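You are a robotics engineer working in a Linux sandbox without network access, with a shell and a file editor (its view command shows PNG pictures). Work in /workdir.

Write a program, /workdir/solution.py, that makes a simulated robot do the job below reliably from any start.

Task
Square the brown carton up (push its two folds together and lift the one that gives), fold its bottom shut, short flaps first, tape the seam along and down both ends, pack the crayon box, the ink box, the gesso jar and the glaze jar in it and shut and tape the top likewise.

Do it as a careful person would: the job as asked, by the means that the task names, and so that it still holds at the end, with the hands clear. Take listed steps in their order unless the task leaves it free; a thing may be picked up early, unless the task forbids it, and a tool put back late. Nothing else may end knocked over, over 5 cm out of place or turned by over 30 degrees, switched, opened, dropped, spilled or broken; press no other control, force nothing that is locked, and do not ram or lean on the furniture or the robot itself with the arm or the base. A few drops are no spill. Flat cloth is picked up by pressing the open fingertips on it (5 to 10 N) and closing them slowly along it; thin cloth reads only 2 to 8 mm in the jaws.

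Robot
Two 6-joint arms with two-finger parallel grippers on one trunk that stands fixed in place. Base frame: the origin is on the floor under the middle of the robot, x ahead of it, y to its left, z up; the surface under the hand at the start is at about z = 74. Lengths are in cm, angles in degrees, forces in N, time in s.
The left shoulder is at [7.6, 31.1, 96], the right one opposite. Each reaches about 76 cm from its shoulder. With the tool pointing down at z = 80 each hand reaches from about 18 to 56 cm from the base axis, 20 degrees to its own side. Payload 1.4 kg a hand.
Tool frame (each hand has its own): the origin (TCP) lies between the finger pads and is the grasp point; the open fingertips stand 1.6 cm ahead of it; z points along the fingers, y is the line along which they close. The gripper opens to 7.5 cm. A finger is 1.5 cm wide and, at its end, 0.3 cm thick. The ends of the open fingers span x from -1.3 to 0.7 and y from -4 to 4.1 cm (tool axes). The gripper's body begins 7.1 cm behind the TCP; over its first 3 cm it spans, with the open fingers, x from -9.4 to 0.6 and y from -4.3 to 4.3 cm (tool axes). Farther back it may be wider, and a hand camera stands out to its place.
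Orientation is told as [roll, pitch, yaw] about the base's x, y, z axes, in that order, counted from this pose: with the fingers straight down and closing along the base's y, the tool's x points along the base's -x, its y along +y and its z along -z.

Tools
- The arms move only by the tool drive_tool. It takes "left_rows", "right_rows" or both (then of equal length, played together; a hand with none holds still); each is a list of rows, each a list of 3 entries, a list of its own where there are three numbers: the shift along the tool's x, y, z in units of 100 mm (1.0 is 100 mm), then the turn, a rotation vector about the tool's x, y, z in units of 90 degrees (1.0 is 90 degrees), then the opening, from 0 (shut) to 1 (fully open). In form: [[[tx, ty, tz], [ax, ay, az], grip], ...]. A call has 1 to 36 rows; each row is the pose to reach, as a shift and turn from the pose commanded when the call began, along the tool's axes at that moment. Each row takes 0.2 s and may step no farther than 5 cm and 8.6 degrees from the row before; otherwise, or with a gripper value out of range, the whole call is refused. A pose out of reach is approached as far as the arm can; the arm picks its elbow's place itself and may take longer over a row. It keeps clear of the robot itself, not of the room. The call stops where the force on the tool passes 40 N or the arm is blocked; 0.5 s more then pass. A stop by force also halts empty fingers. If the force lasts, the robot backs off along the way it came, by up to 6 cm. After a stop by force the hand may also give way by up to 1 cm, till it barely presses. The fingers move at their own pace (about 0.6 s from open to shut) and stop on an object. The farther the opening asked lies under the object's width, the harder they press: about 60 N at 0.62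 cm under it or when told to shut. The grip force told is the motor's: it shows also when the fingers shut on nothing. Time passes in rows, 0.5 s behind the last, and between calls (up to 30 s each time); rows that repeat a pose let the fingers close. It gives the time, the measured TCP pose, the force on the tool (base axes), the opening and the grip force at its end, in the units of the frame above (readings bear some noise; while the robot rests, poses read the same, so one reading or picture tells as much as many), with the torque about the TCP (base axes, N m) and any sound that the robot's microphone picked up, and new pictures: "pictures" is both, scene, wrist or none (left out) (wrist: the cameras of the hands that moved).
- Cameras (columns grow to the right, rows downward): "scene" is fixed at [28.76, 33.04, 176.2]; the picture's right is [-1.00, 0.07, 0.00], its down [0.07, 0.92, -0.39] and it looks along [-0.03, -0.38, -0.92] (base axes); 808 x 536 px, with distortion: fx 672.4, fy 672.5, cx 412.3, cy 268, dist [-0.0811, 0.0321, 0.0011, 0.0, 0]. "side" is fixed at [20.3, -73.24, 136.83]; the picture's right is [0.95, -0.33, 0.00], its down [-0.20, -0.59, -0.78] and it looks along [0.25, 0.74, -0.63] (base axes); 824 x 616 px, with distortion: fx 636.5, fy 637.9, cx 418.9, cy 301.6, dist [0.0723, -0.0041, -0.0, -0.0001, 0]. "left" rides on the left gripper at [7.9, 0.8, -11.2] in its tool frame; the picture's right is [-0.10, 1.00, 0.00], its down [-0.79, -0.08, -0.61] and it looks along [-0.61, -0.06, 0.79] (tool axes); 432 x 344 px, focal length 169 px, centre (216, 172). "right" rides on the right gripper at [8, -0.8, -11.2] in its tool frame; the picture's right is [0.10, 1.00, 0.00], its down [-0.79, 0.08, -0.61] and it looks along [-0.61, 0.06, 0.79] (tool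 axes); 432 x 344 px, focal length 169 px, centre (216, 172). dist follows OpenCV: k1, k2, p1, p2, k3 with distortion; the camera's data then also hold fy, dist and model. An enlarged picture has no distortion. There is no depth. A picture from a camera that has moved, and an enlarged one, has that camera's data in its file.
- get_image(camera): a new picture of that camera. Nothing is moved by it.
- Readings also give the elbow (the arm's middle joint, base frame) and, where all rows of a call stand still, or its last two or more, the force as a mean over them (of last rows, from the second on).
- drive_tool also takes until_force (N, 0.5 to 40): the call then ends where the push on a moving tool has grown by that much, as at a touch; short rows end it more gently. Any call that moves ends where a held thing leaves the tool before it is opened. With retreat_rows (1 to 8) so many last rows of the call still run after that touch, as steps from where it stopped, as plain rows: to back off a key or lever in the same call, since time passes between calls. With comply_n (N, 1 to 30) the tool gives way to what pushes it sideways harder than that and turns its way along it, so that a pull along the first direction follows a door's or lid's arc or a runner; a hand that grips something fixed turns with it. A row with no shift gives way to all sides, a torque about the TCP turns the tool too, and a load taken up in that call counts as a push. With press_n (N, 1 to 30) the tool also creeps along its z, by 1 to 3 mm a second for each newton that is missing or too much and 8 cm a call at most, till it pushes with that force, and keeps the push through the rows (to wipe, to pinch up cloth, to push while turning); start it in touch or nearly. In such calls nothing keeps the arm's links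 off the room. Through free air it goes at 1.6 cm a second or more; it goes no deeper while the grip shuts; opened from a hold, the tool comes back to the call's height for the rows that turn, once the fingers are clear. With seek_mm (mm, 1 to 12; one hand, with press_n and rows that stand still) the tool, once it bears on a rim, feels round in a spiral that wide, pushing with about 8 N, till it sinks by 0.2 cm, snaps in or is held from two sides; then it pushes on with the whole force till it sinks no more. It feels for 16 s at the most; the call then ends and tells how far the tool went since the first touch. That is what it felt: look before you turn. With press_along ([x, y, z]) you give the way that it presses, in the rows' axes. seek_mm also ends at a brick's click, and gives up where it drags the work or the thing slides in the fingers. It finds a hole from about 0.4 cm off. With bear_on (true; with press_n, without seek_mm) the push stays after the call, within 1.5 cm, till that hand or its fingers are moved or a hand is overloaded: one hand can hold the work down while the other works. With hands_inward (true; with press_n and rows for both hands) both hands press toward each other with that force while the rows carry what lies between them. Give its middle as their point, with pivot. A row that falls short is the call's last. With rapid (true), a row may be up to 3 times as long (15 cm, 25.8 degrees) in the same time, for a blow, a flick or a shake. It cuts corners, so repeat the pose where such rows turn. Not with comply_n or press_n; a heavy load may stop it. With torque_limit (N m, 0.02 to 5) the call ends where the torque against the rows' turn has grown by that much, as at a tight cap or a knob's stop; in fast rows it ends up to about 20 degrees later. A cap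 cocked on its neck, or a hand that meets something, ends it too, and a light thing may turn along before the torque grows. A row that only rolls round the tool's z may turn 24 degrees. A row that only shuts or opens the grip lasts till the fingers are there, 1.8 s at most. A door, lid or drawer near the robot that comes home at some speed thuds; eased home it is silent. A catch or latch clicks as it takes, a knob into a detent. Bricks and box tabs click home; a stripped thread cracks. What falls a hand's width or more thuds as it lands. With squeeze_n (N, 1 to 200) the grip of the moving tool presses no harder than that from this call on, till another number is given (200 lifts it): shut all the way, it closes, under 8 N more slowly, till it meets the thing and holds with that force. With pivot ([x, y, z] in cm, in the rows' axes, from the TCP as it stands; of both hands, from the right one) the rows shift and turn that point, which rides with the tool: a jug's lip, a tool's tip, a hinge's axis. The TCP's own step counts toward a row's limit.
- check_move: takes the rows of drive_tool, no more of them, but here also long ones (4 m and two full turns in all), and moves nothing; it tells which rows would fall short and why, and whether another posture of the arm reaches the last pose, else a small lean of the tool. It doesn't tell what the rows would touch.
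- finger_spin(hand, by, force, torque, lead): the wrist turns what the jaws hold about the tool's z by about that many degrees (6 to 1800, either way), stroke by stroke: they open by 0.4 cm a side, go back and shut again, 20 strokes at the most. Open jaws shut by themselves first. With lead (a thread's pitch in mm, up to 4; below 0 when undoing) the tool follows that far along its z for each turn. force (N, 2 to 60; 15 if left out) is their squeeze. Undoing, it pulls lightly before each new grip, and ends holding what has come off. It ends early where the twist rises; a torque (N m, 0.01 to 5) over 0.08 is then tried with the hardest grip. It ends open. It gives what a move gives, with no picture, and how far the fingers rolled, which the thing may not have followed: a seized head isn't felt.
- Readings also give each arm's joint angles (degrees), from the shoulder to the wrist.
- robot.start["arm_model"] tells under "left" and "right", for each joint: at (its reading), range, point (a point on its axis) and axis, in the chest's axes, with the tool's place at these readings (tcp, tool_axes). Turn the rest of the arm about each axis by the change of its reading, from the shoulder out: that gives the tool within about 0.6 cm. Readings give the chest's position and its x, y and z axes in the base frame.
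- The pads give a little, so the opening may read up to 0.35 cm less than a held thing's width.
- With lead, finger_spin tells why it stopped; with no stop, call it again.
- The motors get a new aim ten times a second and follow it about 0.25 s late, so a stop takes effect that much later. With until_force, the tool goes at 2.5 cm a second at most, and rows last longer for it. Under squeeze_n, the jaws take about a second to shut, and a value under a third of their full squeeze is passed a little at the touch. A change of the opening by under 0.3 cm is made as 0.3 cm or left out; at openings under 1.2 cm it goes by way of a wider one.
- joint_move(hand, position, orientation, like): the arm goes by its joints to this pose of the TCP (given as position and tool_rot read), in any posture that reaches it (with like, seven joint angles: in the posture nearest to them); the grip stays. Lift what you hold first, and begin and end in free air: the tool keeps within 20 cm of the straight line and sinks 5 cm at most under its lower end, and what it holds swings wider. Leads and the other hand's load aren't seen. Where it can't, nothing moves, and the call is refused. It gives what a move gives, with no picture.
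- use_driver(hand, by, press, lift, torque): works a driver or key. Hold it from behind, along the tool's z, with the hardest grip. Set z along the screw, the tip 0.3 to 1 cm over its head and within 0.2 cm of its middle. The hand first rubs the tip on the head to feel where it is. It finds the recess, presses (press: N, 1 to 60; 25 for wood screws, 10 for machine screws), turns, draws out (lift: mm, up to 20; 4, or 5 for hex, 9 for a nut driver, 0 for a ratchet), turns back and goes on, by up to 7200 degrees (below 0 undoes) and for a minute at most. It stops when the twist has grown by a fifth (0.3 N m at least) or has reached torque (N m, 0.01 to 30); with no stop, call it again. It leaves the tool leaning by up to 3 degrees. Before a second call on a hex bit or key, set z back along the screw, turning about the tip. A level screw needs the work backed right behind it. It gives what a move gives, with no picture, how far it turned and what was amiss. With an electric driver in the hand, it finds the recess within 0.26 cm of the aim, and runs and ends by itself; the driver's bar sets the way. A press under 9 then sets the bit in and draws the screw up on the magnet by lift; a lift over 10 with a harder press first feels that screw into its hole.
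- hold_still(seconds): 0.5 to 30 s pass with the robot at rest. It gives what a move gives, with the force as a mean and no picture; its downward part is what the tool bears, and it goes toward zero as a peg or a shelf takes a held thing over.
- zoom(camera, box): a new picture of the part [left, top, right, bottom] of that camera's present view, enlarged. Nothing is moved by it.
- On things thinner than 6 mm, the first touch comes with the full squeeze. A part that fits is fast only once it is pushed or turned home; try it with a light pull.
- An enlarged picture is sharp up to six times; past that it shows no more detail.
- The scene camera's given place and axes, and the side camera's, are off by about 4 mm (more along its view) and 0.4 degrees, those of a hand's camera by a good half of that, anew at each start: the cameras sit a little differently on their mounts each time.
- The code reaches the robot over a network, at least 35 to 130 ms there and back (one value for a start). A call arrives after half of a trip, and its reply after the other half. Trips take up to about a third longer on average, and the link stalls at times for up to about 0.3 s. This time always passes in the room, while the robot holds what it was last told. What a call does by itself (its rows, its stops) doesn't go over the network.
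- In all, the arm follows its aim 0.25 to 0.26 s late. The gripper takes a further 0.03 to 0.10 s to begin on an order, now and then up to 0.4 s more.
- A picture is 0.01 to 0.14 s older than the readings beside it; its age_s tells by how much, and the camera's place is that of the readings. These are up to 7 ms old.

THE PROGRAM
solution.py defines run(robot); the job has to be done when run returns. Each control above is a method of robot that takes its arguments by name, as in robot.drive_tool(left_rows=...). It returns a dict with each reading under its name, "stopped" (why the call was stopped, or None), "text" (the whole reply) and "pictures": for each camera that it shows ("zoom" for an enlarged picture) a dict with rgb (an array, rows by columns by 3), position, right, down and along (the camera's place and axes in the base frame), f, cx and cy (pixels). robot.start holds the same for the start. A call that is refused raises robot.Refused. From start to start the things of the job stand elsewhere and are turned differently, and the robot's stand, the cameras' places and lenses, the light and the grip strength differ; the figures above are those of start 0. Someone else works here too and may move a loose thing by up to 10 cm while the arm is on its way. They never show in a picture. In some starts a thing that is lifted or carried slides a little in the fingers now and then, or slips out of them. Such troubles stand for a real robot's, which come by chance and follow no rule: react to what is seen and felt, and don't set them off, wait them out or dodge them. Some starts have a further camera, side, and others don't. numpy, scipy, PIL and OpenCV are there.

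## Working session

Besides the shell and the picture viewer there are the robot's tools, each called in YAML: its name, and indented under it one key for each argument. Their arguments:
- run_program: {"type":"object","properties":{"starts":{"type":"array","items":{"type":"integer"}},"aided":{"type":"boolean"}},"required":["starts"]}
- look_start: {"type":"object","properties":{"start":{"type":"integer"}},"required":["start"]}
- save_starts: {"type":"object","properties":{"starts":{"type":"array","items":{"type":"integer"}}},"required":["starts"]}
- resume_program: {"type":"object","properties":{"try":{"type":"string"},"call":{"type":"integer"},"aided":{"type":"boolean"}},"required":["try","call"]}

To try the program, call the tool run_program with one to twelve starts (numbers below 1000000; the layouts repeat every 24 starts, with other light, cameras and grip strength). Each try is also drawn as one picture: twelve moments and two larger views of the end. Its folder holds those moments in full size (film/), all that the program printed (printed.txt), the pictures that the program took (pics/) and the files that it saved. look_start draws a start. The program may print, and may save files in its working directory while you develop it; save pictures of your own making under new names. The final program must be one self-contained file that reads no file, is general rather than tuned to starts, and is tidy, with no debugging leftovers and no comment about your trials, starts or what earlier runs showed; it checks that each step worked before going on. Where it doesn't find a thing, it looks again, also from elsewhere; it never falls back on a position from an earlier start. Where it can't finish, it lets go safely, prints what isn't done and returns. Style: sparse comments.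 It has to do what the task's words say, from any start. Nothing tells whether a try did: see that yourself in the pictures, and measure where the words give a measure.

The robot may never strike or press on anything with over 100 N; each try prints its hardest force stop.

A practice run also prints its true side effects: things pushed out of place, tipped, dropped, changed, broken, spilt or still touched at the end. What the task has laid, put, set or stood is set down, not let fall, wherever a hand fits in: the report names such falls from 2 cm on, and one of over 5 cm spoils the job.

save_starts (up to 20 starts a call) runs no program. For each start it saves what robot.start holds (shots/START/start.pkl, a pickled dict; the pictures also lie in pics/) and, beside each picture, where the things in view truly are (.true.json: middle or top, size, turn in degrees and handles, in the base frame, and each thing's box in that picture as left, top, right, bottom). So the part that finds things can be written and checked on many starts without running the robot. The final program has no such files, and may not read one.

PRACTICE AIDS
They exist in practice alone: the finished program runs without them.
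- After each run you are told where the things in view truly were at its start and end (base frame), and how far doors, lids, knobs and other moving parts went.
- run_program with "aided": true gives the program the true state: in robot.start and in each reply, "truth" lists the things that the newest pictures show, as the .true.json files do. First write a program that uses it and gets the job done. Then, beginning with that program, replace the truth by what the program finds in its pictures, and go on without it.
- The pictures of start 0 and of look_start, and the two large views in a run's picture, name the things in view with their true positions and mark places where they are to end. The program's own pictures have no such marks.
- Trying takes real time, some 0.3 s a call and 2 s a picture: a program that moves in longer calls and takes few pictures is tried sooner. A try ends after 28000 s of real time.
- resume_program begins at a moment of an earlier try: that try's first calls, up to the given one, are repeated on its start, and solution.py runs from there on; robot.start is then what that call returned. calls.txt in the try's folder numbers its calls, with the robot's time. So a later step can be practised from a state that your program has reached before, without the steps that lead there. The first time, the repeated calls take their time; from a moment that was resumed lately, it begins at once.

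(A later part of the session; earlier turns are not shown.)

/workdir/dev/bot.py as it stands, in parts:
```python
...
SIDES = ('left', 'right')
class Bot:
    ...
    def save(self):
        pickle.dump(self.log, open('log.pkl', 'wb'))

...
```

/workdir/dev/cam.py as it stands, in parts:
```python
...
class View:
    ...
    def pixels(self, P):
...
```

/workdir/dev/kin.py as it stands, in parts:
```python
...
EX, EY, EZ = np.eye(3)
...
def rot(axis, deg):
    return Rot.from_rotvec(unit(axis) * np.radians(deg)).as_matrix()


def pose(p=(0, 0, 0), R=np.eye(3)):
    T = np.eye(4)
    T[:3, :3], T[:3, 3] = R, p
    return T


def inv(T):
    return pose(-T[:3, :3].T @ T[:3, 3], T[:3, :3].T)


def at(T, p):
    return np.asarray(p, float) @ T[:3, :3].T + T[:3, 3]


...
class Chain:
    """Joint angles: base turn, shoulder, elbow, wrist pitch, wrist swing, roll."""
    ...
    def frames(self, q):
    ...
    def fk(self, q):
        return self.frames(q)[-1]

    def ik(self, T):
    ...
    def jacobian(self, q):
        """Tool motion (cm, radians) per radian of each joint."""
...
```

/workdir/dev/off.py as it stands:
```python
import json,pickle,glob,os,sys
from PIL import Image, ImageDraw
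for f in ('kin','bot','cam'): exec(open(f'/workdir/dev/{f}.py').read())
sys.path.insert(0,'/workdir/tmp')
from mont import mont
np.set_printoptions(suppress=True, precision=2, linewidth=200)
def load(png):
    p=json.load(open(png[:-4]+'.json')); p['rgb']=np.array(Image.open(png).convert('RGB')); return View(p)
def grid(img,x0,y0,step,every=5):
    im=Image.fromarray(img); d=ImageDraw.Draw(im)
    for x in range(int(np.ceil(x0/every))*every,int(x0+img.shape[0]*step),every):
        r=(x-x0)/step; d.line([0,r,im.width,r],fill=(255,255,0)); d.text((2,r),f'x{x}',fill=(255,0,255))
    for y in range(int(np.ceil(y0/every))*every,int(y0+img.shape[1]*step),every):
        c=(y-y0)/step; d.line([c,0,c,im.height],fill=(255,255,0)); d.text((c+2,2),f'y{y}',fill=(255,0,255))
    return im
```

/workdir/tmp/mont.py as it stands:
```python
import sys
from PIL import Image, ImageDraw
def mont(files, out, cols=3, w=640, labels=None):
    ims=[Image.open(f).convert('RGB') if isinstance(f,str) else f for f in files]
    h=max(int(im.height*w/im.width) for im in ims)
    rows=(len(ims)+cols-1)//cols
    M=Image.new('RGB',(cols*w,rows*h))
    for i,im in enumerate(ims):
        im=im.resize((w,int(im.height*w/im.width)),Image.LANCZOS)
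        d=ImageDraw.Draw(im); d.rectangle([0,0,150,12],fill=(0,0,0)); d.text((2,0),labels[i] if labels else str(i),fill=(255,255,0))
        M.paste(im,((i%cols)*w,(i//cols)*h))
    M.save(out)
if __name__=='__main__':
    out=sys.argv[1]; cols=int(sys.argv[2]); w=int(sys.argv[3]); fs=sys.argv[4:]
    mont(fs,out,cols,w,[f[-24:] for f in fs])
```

View /workdir/tmp/m.png

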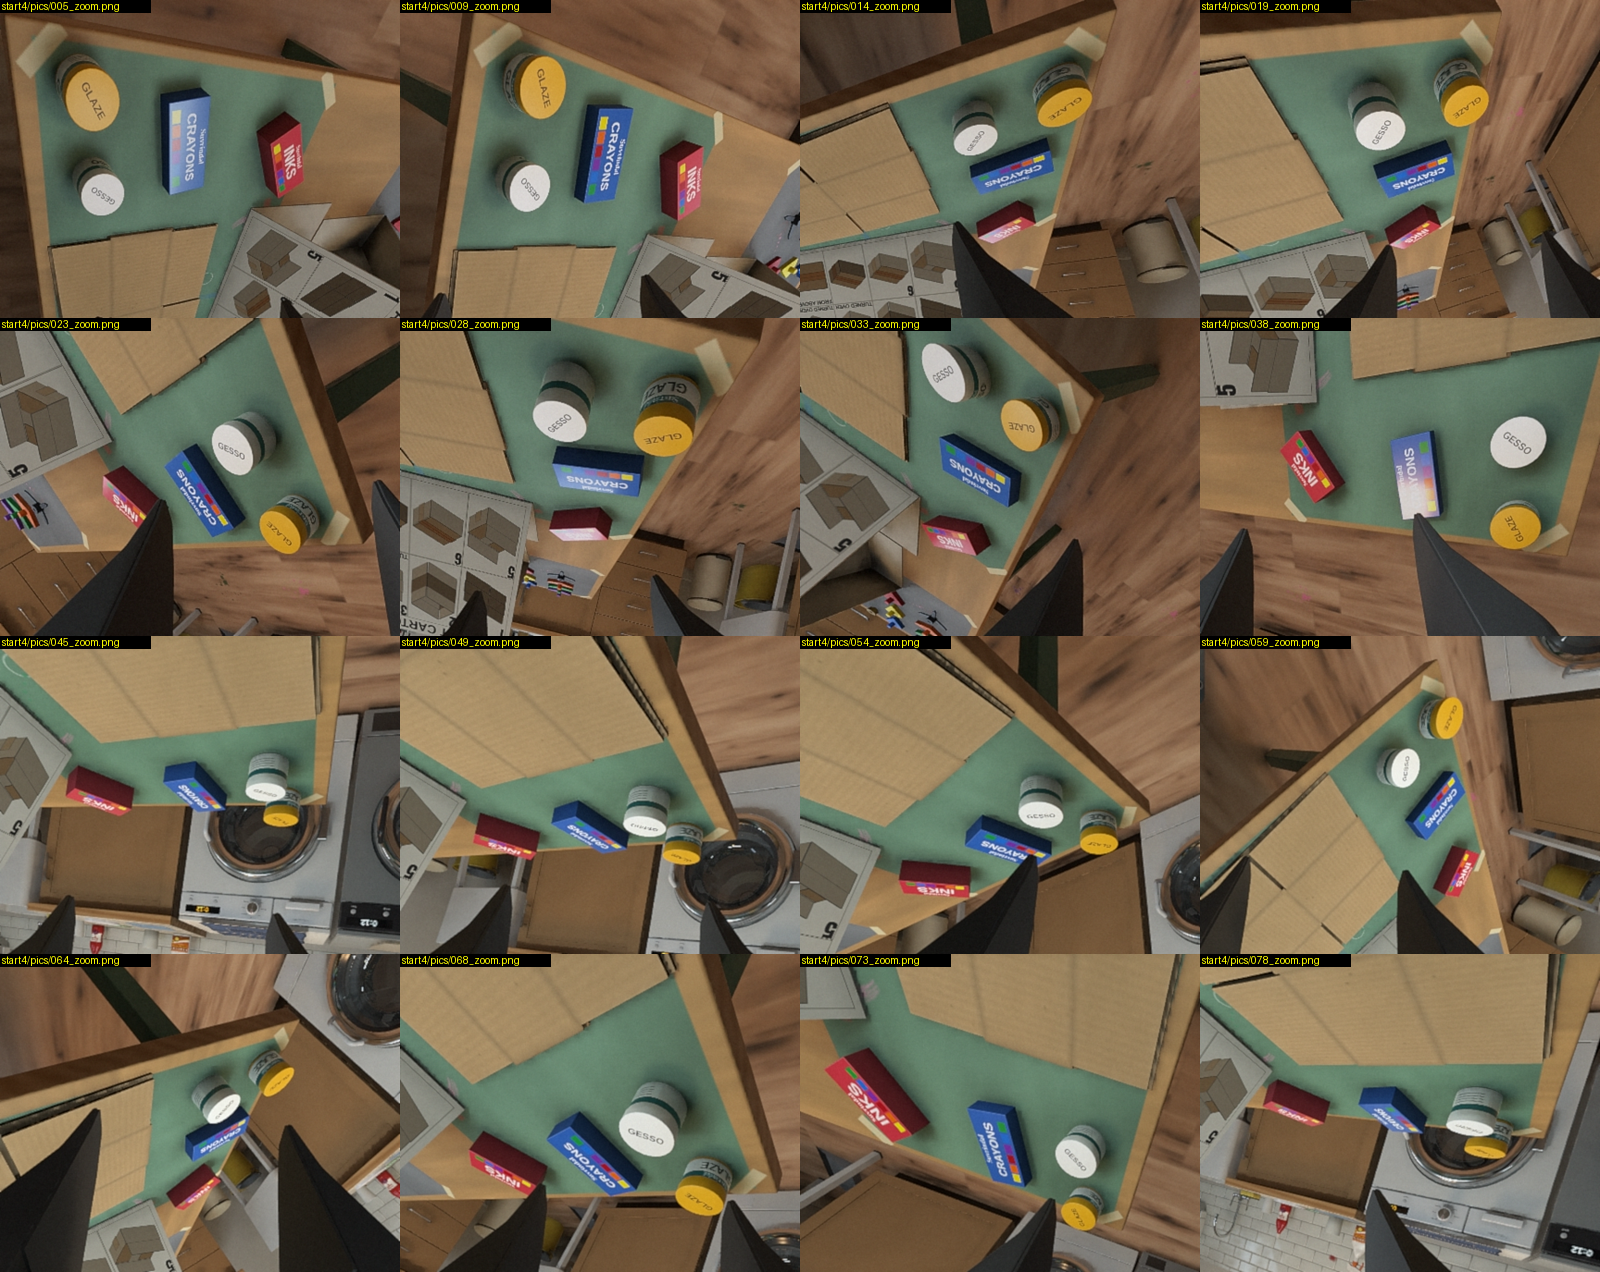

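```bash
cd /workdir; cat > tmp/c1.py <<'E'
exec(open('/workdir/dev/off.py').read())
exec(open('/workdir/dev/extra.py').read())
from scipy.optimize import least_squares
from scipy import ndimage as ni
DIRS=np.array([[np.cos(a),np.sin(a)] for a in np.linspace(0,2*np.pi,24,endpoint=False)])
def model(t):
    if 'jar' in t['name']:
        return np.array([[2.5*np.cos(a),2.5*np.sin(a),2.0] for a in np.linspace(0,6.283,48)])+t['centre']
    return (np.array([[a,b,c] for a in(-.5,.5) for b in(-.5,.5) for c in(-.5,.5)])*t['size'])@rot(EZ,t['yaw']).T+t['centre']
def masks(rgb):
    h=cv2.cvtColor(rgb,cv2.COLOR_RGB2HSV).astype(int); H,S,V=h[...,0],h[...,1],h[...,2]
    return {'crayon box':(H>100)&(H<135)&(S>50)&(V>25),'ink box':((H>160)|(H<3))&(S>110)&(V>30),'glaze jar':(H>14)&(H<30)&(S>170)&(V>150),'gesso jar':(S<40)&(V>205)}
def observe(run):
    D=pickle.load(open(run+'/cal.pkl','rb')); F=sorted(glob.glob(run+'/pics/*_zoom.png'))
    items={t['name']:t for d in D for t in d['truth'] if t['name'] in('crayon box','ink box','gesso jar','glaze jar')}
    ims=[]
    for d,f in zip(D,F):
        v=load(f); d['v']=v; M=masks(v.rgb); d['obs']={}
        im=v.rgb.copy()
        for n,t in items.items():
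            m=ni.binary_opening(ni.binary_closing(M[n],iterations=1),iterations=1); lab,k=ni.label(m)
            u=v.pixels(model(t)); area=cv2.contourArea(cv2.convexHull(u.astype(np.float32)))
            best=None
            for i in range(1,k+1):
                yy,xx=np.nonzero(lab==i); P=np.column_stack([xx,yy]).astype(np.float32)
                if len(P)<0.3*area: continue
                a=cv2.contourArea(cv2.convexHull(P))
                if not 0.55<a/area<1.6: continue
                dist=np.linalg.norm(P.mean(0)-u.mean(0))
                if dist<70 and(best is None or dist<best[0]): best=(dist,P)
            if best:
                d['obs'][n]=(model(t),(best[1]@DIRS.T).max(0)+0.3); cv2.polylines(im,[cv2.convexHull(best[1]).astype(int)],True,(0,255,0))
            cv2.polylines(im,[cv2.convexHull(u.astype(np.float32)).astype(int)],True,(255,0,255))
        ims.append(im)
    return D,ims
def resid(d,C):
    v=d['v']; out=[]
    for n,(P,sup) in d['obs'].items():
        Q=at(inv(C),P); u=Q[:,:2]/Q[:,2:]*v.K[0,0]+v.K[:2,2]-0.5
        out.append((u@DIRS.T).max(0)-sup)
    return np.concatenate(out)
def small(x): return pose(x[:3],Rot.from_rotvec(np.radians(x[3:6])).as_matrix())
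if __name__=='__main__':
  for run in sys.argv[1:]:
    D,ims=observe(run); print(run)
    Image.fromarray(np.vstack([np.hstack(ims[i:i+4]) for i in (0,4,16,20)])).save('tmp/m.png')
    for d in D:
        C=pose(d['v'].p,d['v'].R); T=d['T']; X=inv(T)@C
        r=least_squares(lambda x:resid(d,T@small(x)@X),np.zeros(6),loss='cauchy',f_scale=8)
        r=least_squares(lambda x:resid(d,T@small(x)@X),r.x,loss='cauchy',f_scale=1)
        print(d['s'][0],np.round(d['q']),len(d['obs']),'tool',r.x,'world',T[:3,:3]@r.x[:3],'med %.2f'%np.median(abs(r.fun)))
E
python3 tmp/c1.py runs/036_start11 runs/036_start4
```

```text
runs/036_start11
l [  8. -10. 105.  46.  80. -50.] 3 tool [-0.17  0.5  -1.02 -3.01 -0.52 -0.88] world [-0.17  0.38  1.07] med 0.82
l [ 28.  -7. 115.  41. 118. -33.] 3 tool [-0.6   0.86 -0.86 -1.98 -0.9  -1.25] world [ 0.28 -0.22  1.31] med 0.65
l [ 24. -22. 112.  50. 107.  -8.] 3 tool [-1.09  0.83 -0.97 -1.05 -1.88 -1.26] world [0.33 0.25 1.62] med 0.75
l [ 49. -10. 102.  73. 116. -23.] 3 tool [-0.33  0.41 -1.34 -2.15 -2.12 -1.36] world [-0.19 -0.35  1.38] med 0.64
l [ 56. -40. 138.  63. 134.   0.] 2 tool [-0.82  0.84 -1.17 -1.17 -2.49 -1.43] world [ 0.02 -0.37  1.62] med 0.49
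l [ 56. -40. 138.  63. 134.   0.] 2 tool [ 1.69  1.81 -1.75  0.52 -4.36 -2.98] world [-1.28  2.06  1.82] med 0.81
l [ 33.  -2. 100.  74. 103.  34.] 3 tool [-0.91  0.13 -1.18  0.4  -1.82 -0.69] world [0.59 0.03 1.37] med 0.73
l [ 47. -10. 112.  71. 126.  37.] 3 tool [-0.83  0.27 -0.89  0.8  -2.28 -1.88] world [ 0.28 -0.24  1.19] med 0.71
l [ 54.  -2. 108.  75. 120.  72.] 3 tool [-0.5  -0.35 -1.27  1.64 -1.8  -1.68] world [ 0.04 -0.6   1.27] med 0.73
l [ 66.   4.  99.  40. 125.  89.] 3 tool [ 0.18 -1.9  -1.07  1.04 -1.72 -1.8 ] world [-0.28 -1.27  1.75] med 0.67
l [ 48. -30. 145.  24.  96.  56.] 2 tool [-0.31 -1.08 -1.17  1.1  -2.34 -0.86] world [-0.3  -0.34  1.56] med 0.63
l [ 32. -42. 145.  31.  90.  63.] 3 tool [-0.75 -0.72 -1.29  1.56 -1.93 -1.12] world [-0.03  0.42  1.61] med 0.71
l [ 20. -27. 135.  40.  70.  62.] 3 tool [-0.34 -0.63 -1.02  0.82 -1.81 -0.44] world [0.22 0.3  1.19] med 0.71
l [ 34. -39. 148.  38.  96.  98.] 3 tool [-0.46 -0.66 -1.28  2.17 -0.35 -1.28] world [0.04 0.46 1.44] med 0.84
l [-26. -26. 132.  59.  67.  18.] 2 tool [-0.92  0.52 -0.83 -1.78 -2.46  0.97] world [0.06 1.19 0.62] med 0.41
l [ -26.  -25.  126.   65.   69. -106.] 2 tool [ 1.16  0.3  -1.07 -1.08  1.93  0.36] world [-0.19  1.4   0.76] med 0.37
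r [-10. -41. 137.  42.  42. -34.] 4 tool [ 1.13 -0.66  0.18  0.1   1.05 -5.43] world [ 0.13 -0.69 -1.12] med 0.82
r [ 21.  -8. 121.  18.  74. -34.] 4 tool [ 1.04 -0.32  0.4   0.02  1.85 -6.21] world [ 0.26 -0.65 -0.93] med 0.89
r [ 39. -21. 136.  17.  82. -19.] 4 tool [ 0.82 -0.4   0.29  0.67  2.14 -7.14] world [ 0.27 -0.56 -0.74] med 0.81
r [ 41.  -7. 116.  43.  75.   4.] 3 tool [ 0.4  -0.65  0.51  2.16  1.29 -6.85] world [ 0.25 -0.42 -0.78] med 0.71
r [ 61.  -8. 106.  48.  88.   8.] 3 tool [ 0.24 -0.54 -0.    1.89  2.18 -7.67] world [ 0.32 -0.46 -0.19] med 0.90
r [ 39. -10. 122.  26.  92.  35.] 3 tool [ 0.01 -0.76  0.07  1.87  1.37 -7.93] world [ 0.16 -0.66 -0.34] med 0.72
r [ 47. -19. 145.   9.  80.  47.] 3 tool [ 0.82  0.44 -1.39  5.56  1.3  -8.49] world [-1.32 -0.47  0.92] med 0.75
r [ 43.  10. 104.  34.  78.  88.] 3 tool [-0.02  0.12  0.3   3.01 -1.32 -7.1 ] world [ 0.15  0.21 -0.19] med 0.81
r [ 63.  12. 101.  52. 132.  48.] 3 tool [-0.36 -0.51 -0.03  1.97 -0.17 -9.22] world [ 0.27 -0.42  0.38] med 0.61
r [53. 25. 88. 30. 93. 32.] 3 tool [ 0.17 -0.51  0.65  2.52  1.34 -7.53] world [ 0.33 -0.19 -0.75] med 0.81
r [ 40.  21.  86.  40. 108. -15.] 4 tool [ 0.53 -0.06  0.4   1.27  1.8  -7.38] world [ 0.02 -0.38 -0.54] med 0.86
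r [ 52.  11. 102.  34.  98. -55.] 4 tool [ 0.78 -0.09  0.54 -0.12  2.02 -7.  ] world [ 0.56 -0.52 -0.57] med 0.89
r [ 16.  25.  76.  66.  62. -40.] 4 tool [ 0.9  -0.86  0.38 -0.78  1.16 -5.91] world [ 0.34 -0.85 -0.92] med 1.19
r [ -4.  26.  83.  68.  52. -40.] 3 tool [ 1.07 -0.84  0.81 -0.74  0.86 -5.98] world [-0.24 -0.53 -1.47] med 0.64
r [ 1. 30. 81. 75. 52. -0.] 3 tool [-0.05 -1.04  0.53  0.29  1.11 -6.4 ] world [-0.06 -0.51 -1.05] med 0.86
r [ 61. -19. 138.  11. 123. -12.] 3 tool [ 0.44 -0.38  0.24  1.29  1.96 -8.73] world [ 0.33 -0.48 -0.23] med 0.69
runs/036_start4
l [ 10. -10.  97.  66.  82. -64.] 2 tool [ 1.14  0.99 -1.92 -1.25 -4.48 -1.53] world [-0.16  1.76  1.69] med 0.58
l [ 28.  -7. 115.  40. 118. -34.] 3 tool [ 0.85  0.73 -0.95  0.97 -4.24 -3.36] world [-0.62  0.89  1.  ] med 0.53
l [ 49.  -9. 102.  73. 116. -24.] 4 tool [-0.67 -1.25 -0.93 -0.95 -2.7  -2.06] world [-1.22 -1.15  0.23] med 0.68
l [ 56. -39. 137.  63. 133.   0.] 3 tool [ 0.92 -0.07 -1.89  2.   -3.17 -3.17] world [-1.84  0.33  0.96] med 0.52
l [ 51. -15. 114.  57. 105.  31.] 4 tool [-0.05 -2.   -0.85  1.35 -1.89 -1.9 ] world [-0.93 -1.79  0.8 ] med 0.96
l [ 47. -10. 112.  72. 127.  38.] 4 tool [ 0.51 -1.07 -0.92  2.08 -1.57 -2.59] world [-0.92 -1.19  0.07] med 0.80
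l [ 45.   4. 104.  65. 131.  48.] 4 tool [ 0.71 -0.7  -0.76  2.7  -1.4  -2.91] world [-0.85 -0.92 -0.07] med 0.74
l [ 54.  -2. 109.  75. 120.  73.] 3 tool [ 1.35 -0.79 -0.72  2.71 -0.59 -2.7 ] world [-1.15 -1.28 -0.15] med 0.58
l [ 34. -39. 148.  39.  97.  98.] 3 tool [ 0.88 -0.37 -1.1   3.29  1.04 -0.95] world [-0.62 -0.72  1.1 ] med 0.44
l [ 32. -43. 145.  32.  91.  64.] 4 tool [ 0.47 -1.07 -1.32  3.19 -0.65 -0.67] world [-0.84 -0.56  1.45] med 0.75
l [ 25. -37. 144.  29. 100.  33.] 4 tool [-0.17 -0.96 -1.28  2.34 -2.32 -1.17] world [-0.67 -0.72  1.27] med 1.02
l [-25.  10. 112.  55.  63.  27.] 3 tool [-1.13  0.67 -1.31  2.93 -0.61  0.54] world [-0.07  1.71  0.71] med 0.46
l [-31.  12. 103.  66.  74.  11.] 2 tool [-1.11  1.46 -1.21  2.42 -1.56  0.15] world [-0.29  2.07  0.69] med 0.44
l [-28. -26. 132.  59.  67.  16.] 3 tool [-0.94  0.98 -1.85  2.41 -2.01  0.43] world [-0.6   1.76  1.35] med 0.60
l [  9.  16.  75.  62.  82. 100.] 4 tool [-1.93 -1.22 -1.75  2.22  5.   -2.89] world [0.49 2.28 1.69] med 0.63
l [ -27.  -26.  127.   65.   69. -106.] 3 tool [ 2.74  0.54 -1.22 -2.9  -2.97  0.1 ] world [-0.19  2.99  0.57] med 0.61
r [  1.  -5. 114.  38.  46. -59.] 4 tool [ 0.79  0.2   0.05 -2.5   0.91  6.53] world [-0.24 -0.39 -0.68] med 0.55
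r [  2. -12. 121.  39.  53. -43.] 4 tool [ 0.88 -0.48 -0.2  -2.98  1.75  5.97] world [-0.03 -0.89 -0.51] med 0.54
r [ 39. -21. 136.  16.  82. -19.] 4 tool [ 2.05 -0.42  0.22 -2.08  3.66  4.19] world [-0.05 -1.38 -1.58] med 0.55
r [ 21. -23. 141.  19.  82.  -0.] 4 tool [ 1.17 -0.96  0.22 -0.46  4.05  4.27] world [-0.27 -1.09 -1.04] med 0.66
r [ 61.  -8. 106.  47.  88.   8.] 4 tool [ 1.42 -1.23 -0.09  0.02  5.06  3.7 ] world [ 0.25 -1.66 -0.85] med 0.55
r [40. 10. 75. 76. 87. 36.] 4 tool [-0.22 -1.16  0.07  2.51  4.28  4.27] world [ 0.35 -1.09 -0.29] med 0.69
r [ 27.  -1. 102.  56.  70.  65.] 4 tool [-0.63 -0.93  0.45  3.    1.74  4.88] world [ 0.14 -0.77 -0.92] med 0.46
r [ 49. -26. 127.  38.  94.  61.] 4 tool [-0.   -1.79  0.81  3.61  1.94  3.21] world [ 0.23 -1.13 -1.59] med 0.51
r [ 47. -20. 145.  10.  80.  47.] 4 tool [ 0.28 -1.58  0.24  3.38  3.05  4.01] world [ 0.14 -1.06 -1.22] med 0.59
r [ 62.  -6. 120.  14. 103.  22.] 4 tool [ 1.35 -1.44  0.85  1.73  4.62  2.01] world [ 0.61 -0.97 -1.81] med 0.68
r [ 62.  29.  85.  35. 111.  -4.] 4 tool [ 2.03 -0.89  1.16 -0.63  4.72  1.77] world [ 0.62 -1.78 -1.64] med 0.52
r [ 35.   6.  99.  38.  96. -32.] 4 tool [ 1.69 -0.05  0.78 -2.65  3.59  3.29] world [-0.01 -1.25 -1.38] med 0.39
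r [ 55.  21.  77.  60.  92. -49.] 4 tool [ 2.03  0.78  0.66 -3.51  2.67  3.19] world [-0.03 -1.89 -1.27] med 0.46
r [ 19.   1. 118.  21.  72. -84.] 4 tool [ 1.68  0.55  0.53 -4.97 -0.19  4.57] world [ 0.55 -1.25 -1.24] med 0.58
r [  7.  -5. 135.  -3.  59. -42.] 4 tool [ 1.66  0.05  0.37 -2.86  2.04  5.87] world [ 0.02 -0.72 -1.54] med 0.53
r [ 62.  -5. 127.  10.  97. -30.] 4 tool [ 2.51  0.14  0.22 -3.11  3.86  2.48] world [ 0.37 -1.84 -1.69] med 0.53
```

View /workdir/tmp/m.png

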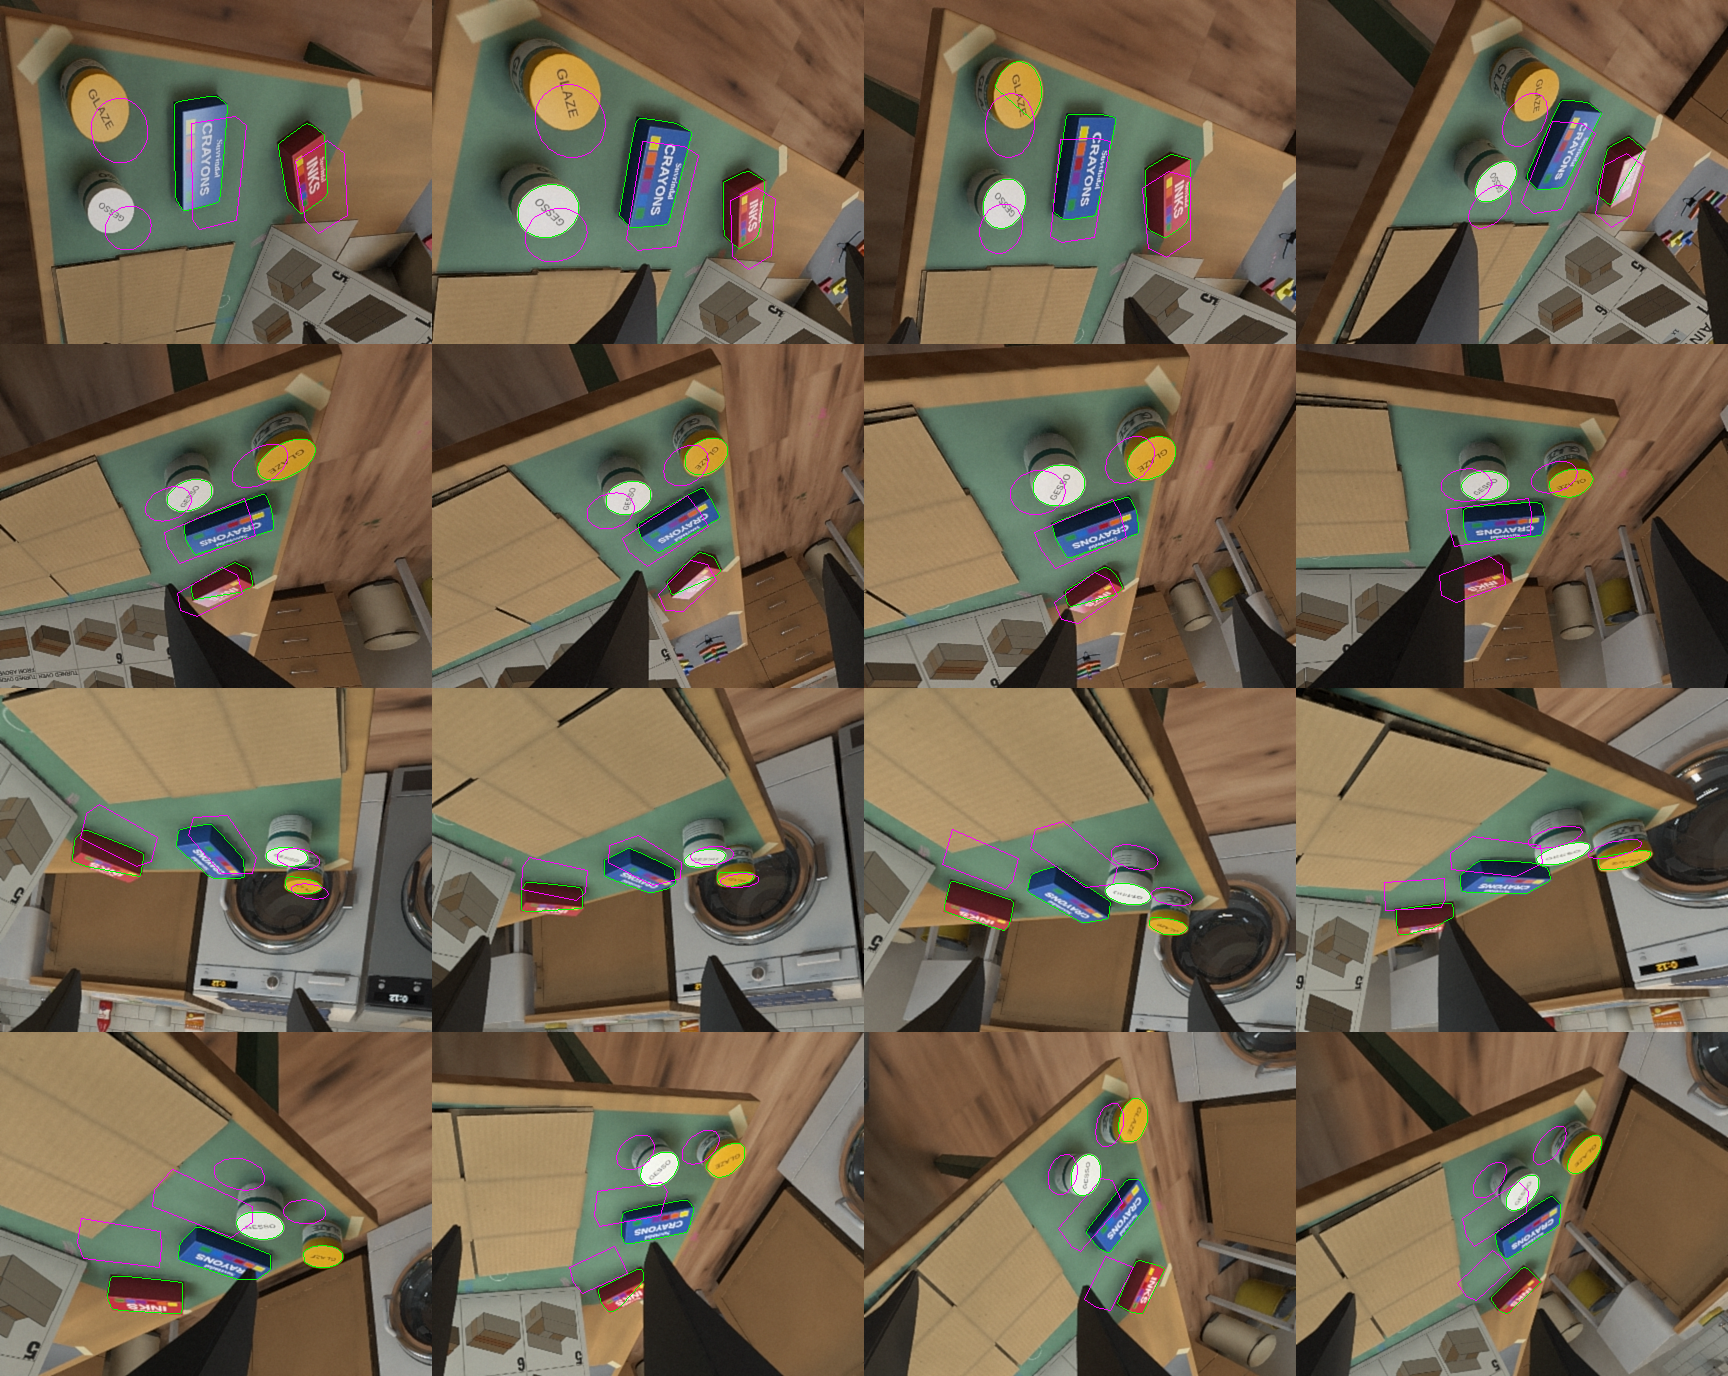

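```bash
cd /workdir; cat > tmp/c2.py <<'E'
import sys; A=sys.argv[1:]; sys.argv=sys.argv[:1]
exec(open('/workdir/tmp/c1.py').read().split("if __name__")[0])
def grav(c,q):
    # gravity torque shape for each joint, hand mass at the gripper
    T=c.fk(q); J=c.jacobian(q); sh,el,wr,sw,_=c.frames(q)
    g=np.zeros(6)
    for i in range(6):
        dq=np.eye(6)[i]*0.01; F=c.frames(q+dq); F0=c.frames(q)
        h=lambda F:(0.5*(F[0][2]+F[1][2])*1.0+0.5*(F[1][2]+F[2][2])*1.0+F[3][2]*0.5+at(F[4],[-3,0,-10])[2]*0.9)
        g[i]=(h(F)-h(F0))/np.radians(0.01)*9.81/100
    return -g
for run in A:
    D,_=observe(run); print(run)
    for s in SIDES:
        c=Chain(s); E=[d for d in D if d['s']==s and len(d['obs'])>=2]
        for d in E:
            d['X']=inv(d['T'])@pose(d['v'].p,d['v'].R); d['qq']=c.ik(d['T']); d['g']=grav(c,d['qq'])
        def res(x,use):
            x=x*use; out=[]
            for d in E:
                q=d['qq']+x[:6]+np.r_[0,x[12:17]]*d['g']+np.r_[0,x[17:22]]*np.tanh(d['g']/0.05)
                out.append(resid(d,c.fk(q)@d['X']@small(x[6:12])))
            return np.concatenate(out+[x[6:9]/0.25*3,x[9:12]/0.25*3,x[:6]/3,x[12:]/1])
        for name,use in (('joints',np.r_[np.ones(6),np.zeros(16)]),('+cam',np.r_[np.ones(12),np.zeros(10)]),('+flex',np.r_[np.ones(17),np.zeros(5)]),('+lash',np.ones(22))):
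            r=least_squares(res,np.zeros(22),args=(use,),loss='soft_l1',f_scale=3)
            r=least_squares(res,r.x,args=(use,),loss='cauchy',f_scale=1.5)
            print(s,name,'med %.2f p80 %.2f'%tuple(np.percentile(abs(r.fun),[50,80])),r.x[:6],r.x[6:12],r.x[12:17],r.x[17:])
        print('  g range',np.min([d['g'] for d in E],0),np.max([d['g'] for d in E],0))
E
python3 tmp/c2.py runs/036_start11 runs/036_start4
```

```text
runs/036_start11
left joints med 2.10 p80 4.52 [ 1.09 -2.01  1.24 -2.2   1.97  1.08] [0. 0. 0. 0. 0. 0.] [0. 0. 0. 0. 0.] [0. 0. 0. 0. 0.]
left +cam med 1.47 p80 3.09 [ 1.2  -0.92  1.51 -3.14  2.17  1.71] [-0.2   0.37 -0.23 -0.26  0.01  0.67] [0. 0. 0. 0. 0.] [0. 0. 0. 0. 0.]
left +flex med 1.25 p80 2.72 [ 1.21 -1.53  1.98 -2.77  2.17  1.21] [-0.08  0.1  -0.03 -0.37  0.09  0.09] [ 0.11 -0.14  0.27  0.92  2.67] [0. 0. 0. 0. 0.]
left +lash med 1.17 p80 2.83 [ 1.25 -1.54  0.22 -2.27  2.17  1.87] [-0.21  0.03  0.01 -0.38  0.01  0.76] [ 0.09  0.16 -0.02  0.66 13.07] [-0.07  0.02 -0.08  0.14 -0.79]
  g range [-0.    0.19  4.62 -0.07 -0.38 -0.08] [0.   6.14 5.81 1.11 0.26 0.08]
right joints med 1.99 p80 4.71 [ 0.3   0.56 -0.24  1.23  1.44 -7.  ] [0. 0. 0. 0. 0. 0.] [0. 0. 0. 0. 0.] [0. 0. 0. 0. 0.]
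right +cam med 1.67 p80 3.50 [-0.16  0.37 -0.13  0.96  1.34 -6.87] [0.45 0.06 0.02 0.34 0.06 0.04] [0. 0. 0. 0. 0.] [0. 0. 0. 0. 0.]
right +flex med 1.26 p80 2.93 [ 0.12  2.14 -0.56  1.37  1.63 -7.12] [ 0.55 -0.03 -0.24 -0.03 -0.18 -0.06] [-0.09 -0.18  0.41 -0.92  1.01] [0. 0. 0. 0. 0.]
right +lash med 1.20 p80 2.95 [ 0.09  2.23 -1.39  1.8   1.61 -7.21] [ 0.58 -0.04 -0.29 -0.1  -0.26 -0.05] [-0.1  -0.06  0.32 -0.29 -0.62] [ 0.2  -0.14 -0.15 -0.14  0.16]
  g range [-0.    0.61  4.37 -0.29 -0.32 -0.07] [0.   8.68 5.77 1.13 0.35 0.06]
runs/036_start4
left joints med 2.71 p80 5.08 [-0.52 -0.89  1.3  -3.5  -1.43  0.77] [0. 0. 0. 0. 0. 0.] [0. 0. 0. 0. 0.] [0. 0. 0. 0. 0.]
left +cam med 2.03 p80 3.96 [-0.56 -0.79  1.96 -4.2  -1.45  0.37] [-0.55 -0.05 -0.85 -0.88  0.63  0.02] [0. 0. 0. 0. 0.] [0. 0. 0. 0. 0.]
left +flex med 1.51 p80 3.02 [-0.46 -3.35  4.82 -4.48 -1.35  0.87] [-0.18  0.2  -0.51 -0.17  0.19  0.08] [ 0.18 -0.35  0.67  1.57 -2.17] [0. 0. 0. 0. 0.]
left +lash med 1.45 p80 3.00 [-0.44 -3.13  3.84 -4.27 -1.36  0.86] [-0.09  0.21 -0.49 -0.1   0.1   0.09] [ 0.19 -0.24  0.58  0.99  0.16] [-0.24  0.25 -0.02  0.21 -0.29]
  g range [-0.    0.27  4.45 -0.15 -0.38 -0.08] [0.   7.38 5.81 1.11 0.31 0.08]
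right joints med 1.36 p80 2.82 [-2.19  1.54 -0.4   3.38 -1.67  2.83] [0. 0. 0. 0. 0. 0.] [0. 0. 0. 0. 0.] [0. 0. 0. 0. 0.]
right +cam med 1.09 p80 2.37 [-2.02  1.08  0.24  2.98 -1.57  2.39] [-0.32 -0.52  0.4  -0.47  0.01  0.65] [0. 0. 0. 0. 0.] [0. 0. 0. 0. 0.]
right +flex med 1.05 p80 2.39 [-1.85  1.15 -0.82  3.3  -1.35  2.45] [-0.33 -0.74  0.44 -0.66  0.01  0.7 ] [ 0.01  0.09  0.32 -0.01 -0.02] [0. 0. 0. 0. 0.]
right +lash med 1.05 p80 2.24 [-1.95  1.15 -0.54  2.86 -1.46  2.29] [-0.35 -0.55  0.36 -0.55  0.01  0.77] [-0.    0.1   0.09 -0.71 18.24] [ 0.12 -0.06  0.23  0.12 -1.21]
  g range [-0.    2.47  4.88  0.44 -0.18 -0.07] [-0.    8.96  5.84  1.21  0.28  0.08]
```

```bash
cd /workdir; python3 - <<'E'
import json,glob,pickle,cv2,scipy,numpy as np
print(cv2.__version__,scipy.__version__,np.__version__,hasattr(cv2,'SIFT_create'))
for k in range(24):
    T={}
    for f in glob.glob(f'shots/{k}/pics/*.true.json'):
        for t in json.load(open(f))['things']: T[t['name']]=t
    S=pickle.load(open(f'shots/{k}/start.pkl','rb'))
    print(k,T['glaze jar']['foot_top_z'],S['chest position'],S['chest axes'][0],S['left_position'],S['right_position'],np.round(S['arm_model']['left']['joints'][0]['point'],2) if 'joints' in S['arm_model']['left'] else '')
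print(S['arm_model']); print(T['leaflet'])
E
python3 tmp/mont.py tmp/m.png 4 432 shots/{1,2,3,4,5,6}/pics/000_{left,right}.png
```

```text
4.12.0 1.16.1 2.3.5 True
0 [74.0, 78.0] [-0.0, 0.0, 96.0] [1.0, -0.0004, 0.0] [25.37, 46.63, 100.66] [31.6, -10.78, 95.38] 
1 [74.0, 78.0] [0.01, -0.01, 96.0] [1.0, -0.0004, 0.0] [30.61, 13.31, 95.39] [25.31, -10.11, 101.31] 
2 [74.0, 78.0] [-0.01, 0.02, 96.01] [1.0, -0.0004, 0.0] [30.69, 13.37, 95.35] [35.48, -17.25, 95.35] 
3 [74.0, 78.0] [0.0, -0.01, 95.99] [1.0, 0.0, 0.0] [28.77, 16.93, 98.66] [32.52, -7.86, 95.37] 
4 [74.0, 78.0] [-0.01, 0.01, 95.99] [1.0, -0.0004, 0.0] [24.02, 48.35, 97.45] [26.83, -5.08, 95.47] 
5 [74.0, 78.0] [0.01, 0.0, 95.99] [1.0, -0.0004, 0.0] [26.59, 45.4, 101.65] [34.83, -18.63, 95.38] 
6 [74.0, 78.0] [0.0, -0.0, 95.99] [1.0, -0.0004, 0.0] [28.61, 17.3, 99.97] [26.83, -5.69, 100.43] 
7 [74.0, 78.0] [-0.01, -0.01, 96.0] [1.0, -0.0004, 0.0] [31.53, 11.12, 98.65] [33.85, -20.36, 95.37] 
8 [74.0, 78.0] [0.01, -0.01, 96.0] [1.0, -0.0004, 0.0] [28.44, 42.46, 97.74] [31.28, -24.05, 98.99] 
9 [74.0, 78.0] [0.02, 0.0, 95.99] [1.0, -0.0004, 0.0] [24.83, 47.17, 101.42] [30.77, -12.86, 100.67] 
10 [74.0, 78.0] [0.01, -0.0, 96.01] [1.0, -0.0004, 0.0] [33.83, 20.32, 98.41] [32.6, -7.28, 95.39] 
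11 [74.0, 78.0] [0.01, -0.0, 96.01] [1.0, -0.0004, 0.0] [27.82, 43.65, 99.85] [27.99, -18.26, 102.24] 
12 [74.0, 78.0] [0.0, -0.01, 95.99] [1.0, -0.0004, 0.0] [31.31, 11.59, 95.4] [32.69, -22.24, 95.38] 
13 [74.0, 78.0] [-0.0, -0.01, 96.0] [1.0, -0.0004, 0.0] [30.28, 14.04, 100.0] [25.79, -8.86, 100.84] 
14 [74.0, 78.0] [-0.0, 0.0, 95.99] [1.0, -0.0004, 0.0] [32.95, 21.66, 99.38] [31.68, -10.54, 95.38] 
15 [74.0, 78.0] [-0.01, 0.01, 96.0] [1.0, -0.0004, 0.0] [23.39, 48.99, 99.42] [26.89, -4.76, 95.39] 
16 [74.0, 78.0] [0.0, 0.01, 95.99] [1.0, -0.0004, 0.0] [28.85, 56.46, 95.45] [25.88, -8.6, 100.58] 
17 [74.0, 78.0] [0.01, -0.01, 96.0] [1.0, -0.0004, 0.0] [35.6, 17.23, 95.38] [25.88, -8.99, 101.28] 
18 [74.0, 78.0] [-0.01, 0.01, 96.0] [1.0, -0.0004, 0.0] [34.69, 18.78, 95.38] [30.98, -12.53, 95.38] 
19 [74.0, 78.0] [0.0, 0.01, 96.0] [1.0, -0.0004, 0.0] [28.99, 41.49, 99.69] [31.97, -23.18, 95.37] 
20 [74.0, 78.0] [0.0, 0.01, 96.0] [1.0, -0.0004, 0.0] [28.09, 18.19, 101.7] [26.9, -5.01, 100.03] 
21 [74.0, 78.0] [-0.01, -0.0, 96.01] [1.0, -0.0004, 0.0] [27.95, 43.84, 99.87] [34.54, -19.12, 95.39] 
22 [74.0, 78.0] [0.02, 0.01, 95.99] [1.0, -0.0004, 0.0] [28.16, 17.95, 101.18] [31.37, -11.55, 95.37] 
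23 [74.0, 78.0] [-0.01, 0.0, 95.99] [1.0, -0.0004, 0.0] [27.23, 44.46, 101.78] [35.91, -16.48, 95.42] 
{'left': {'at': [-29.23, 5.07, 0.0, 90.65, 84.01, 90.43, -29.06], 'range': [[-148.0, 173.0], [-88.0, 118.0], [0.0, 0.0], [2.0, 175.0], [-88.0, 88.0], [2.0, 178.0], [-118.0, 118.0]], 'point': [[6.0, 30.0, -4.09], [7.75, 30.97, 0.0], [7.75, 30.97, 0.0], [9.78, 32.11, 26.3], [31.58, 44.31, 29.82], [35.05, 46.26, 22.44], [31.61, 44.36, 18.89]], 'axis': [[0.0, 0.0, -1.0], [-0.4883, 0.8727, 0.0], [0.0, 0.0, 0.0], [-0.4883, 0.8727, 0.0], [-0.4883, 0.8727, 0.0], [0.8727, 0.4883, 0.0046], [-0.0004, -0.0087, 1.0]], 'slides': [False, False, False, False, False, False, False], 'tcp': [27.21, 44.46, 5.79], 'tool_axes': [[-1.0, -0.0029, -0.0004], [-0.0029, 1.0, 0.0087], [0.0004, 0.0087, -1.0]]}, 'right': {'at': [21.46, 21.37, 0.0, 85.03, 73.44, 89.83, 21.4], 'range': [[-148.0, 173.0], [-88.0, 118.0], [0.0, 0.0], [2.0, 175.0], [-88.0, 88.0], [2.0, 178.0], [-118.0, 118.0]], 'point': [[6.0, -30.0, -4.09], [7.86, -29.27, 0.0], [7.86, -29.27, 0.0], [16.81, -25.75, 24.58], [40.26, -16.52, 23.42], [43.96, -15.07, 16.03], [40.29, -16.51, 12.49]], 'axis': [[0.0, 0.0, 1.0], [-0.3659, 0.9306, 0.0], [0.0, 0.0, 0.0], [-0.3659, 0.9306, 0.0], [-0.3659, 0.9306, 0.0], [-0.9306, -0.3659, -0.0029], [0.0016, 0.0038, -1.0]], 'slides': [False, False, False, False, False, False, False], 'tcp': [35.91, -16.46, -0.61], 'tool_axes': [[-1.0, -0.0011, -0.0016], [-0.0011, 1.0, 0.0038], [0.0016, 0.0038, -1.0]]}}Traceback (most recent call last):
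  File "<stdin>", line 9, in <module>
KeyError: 'leaflet'
```

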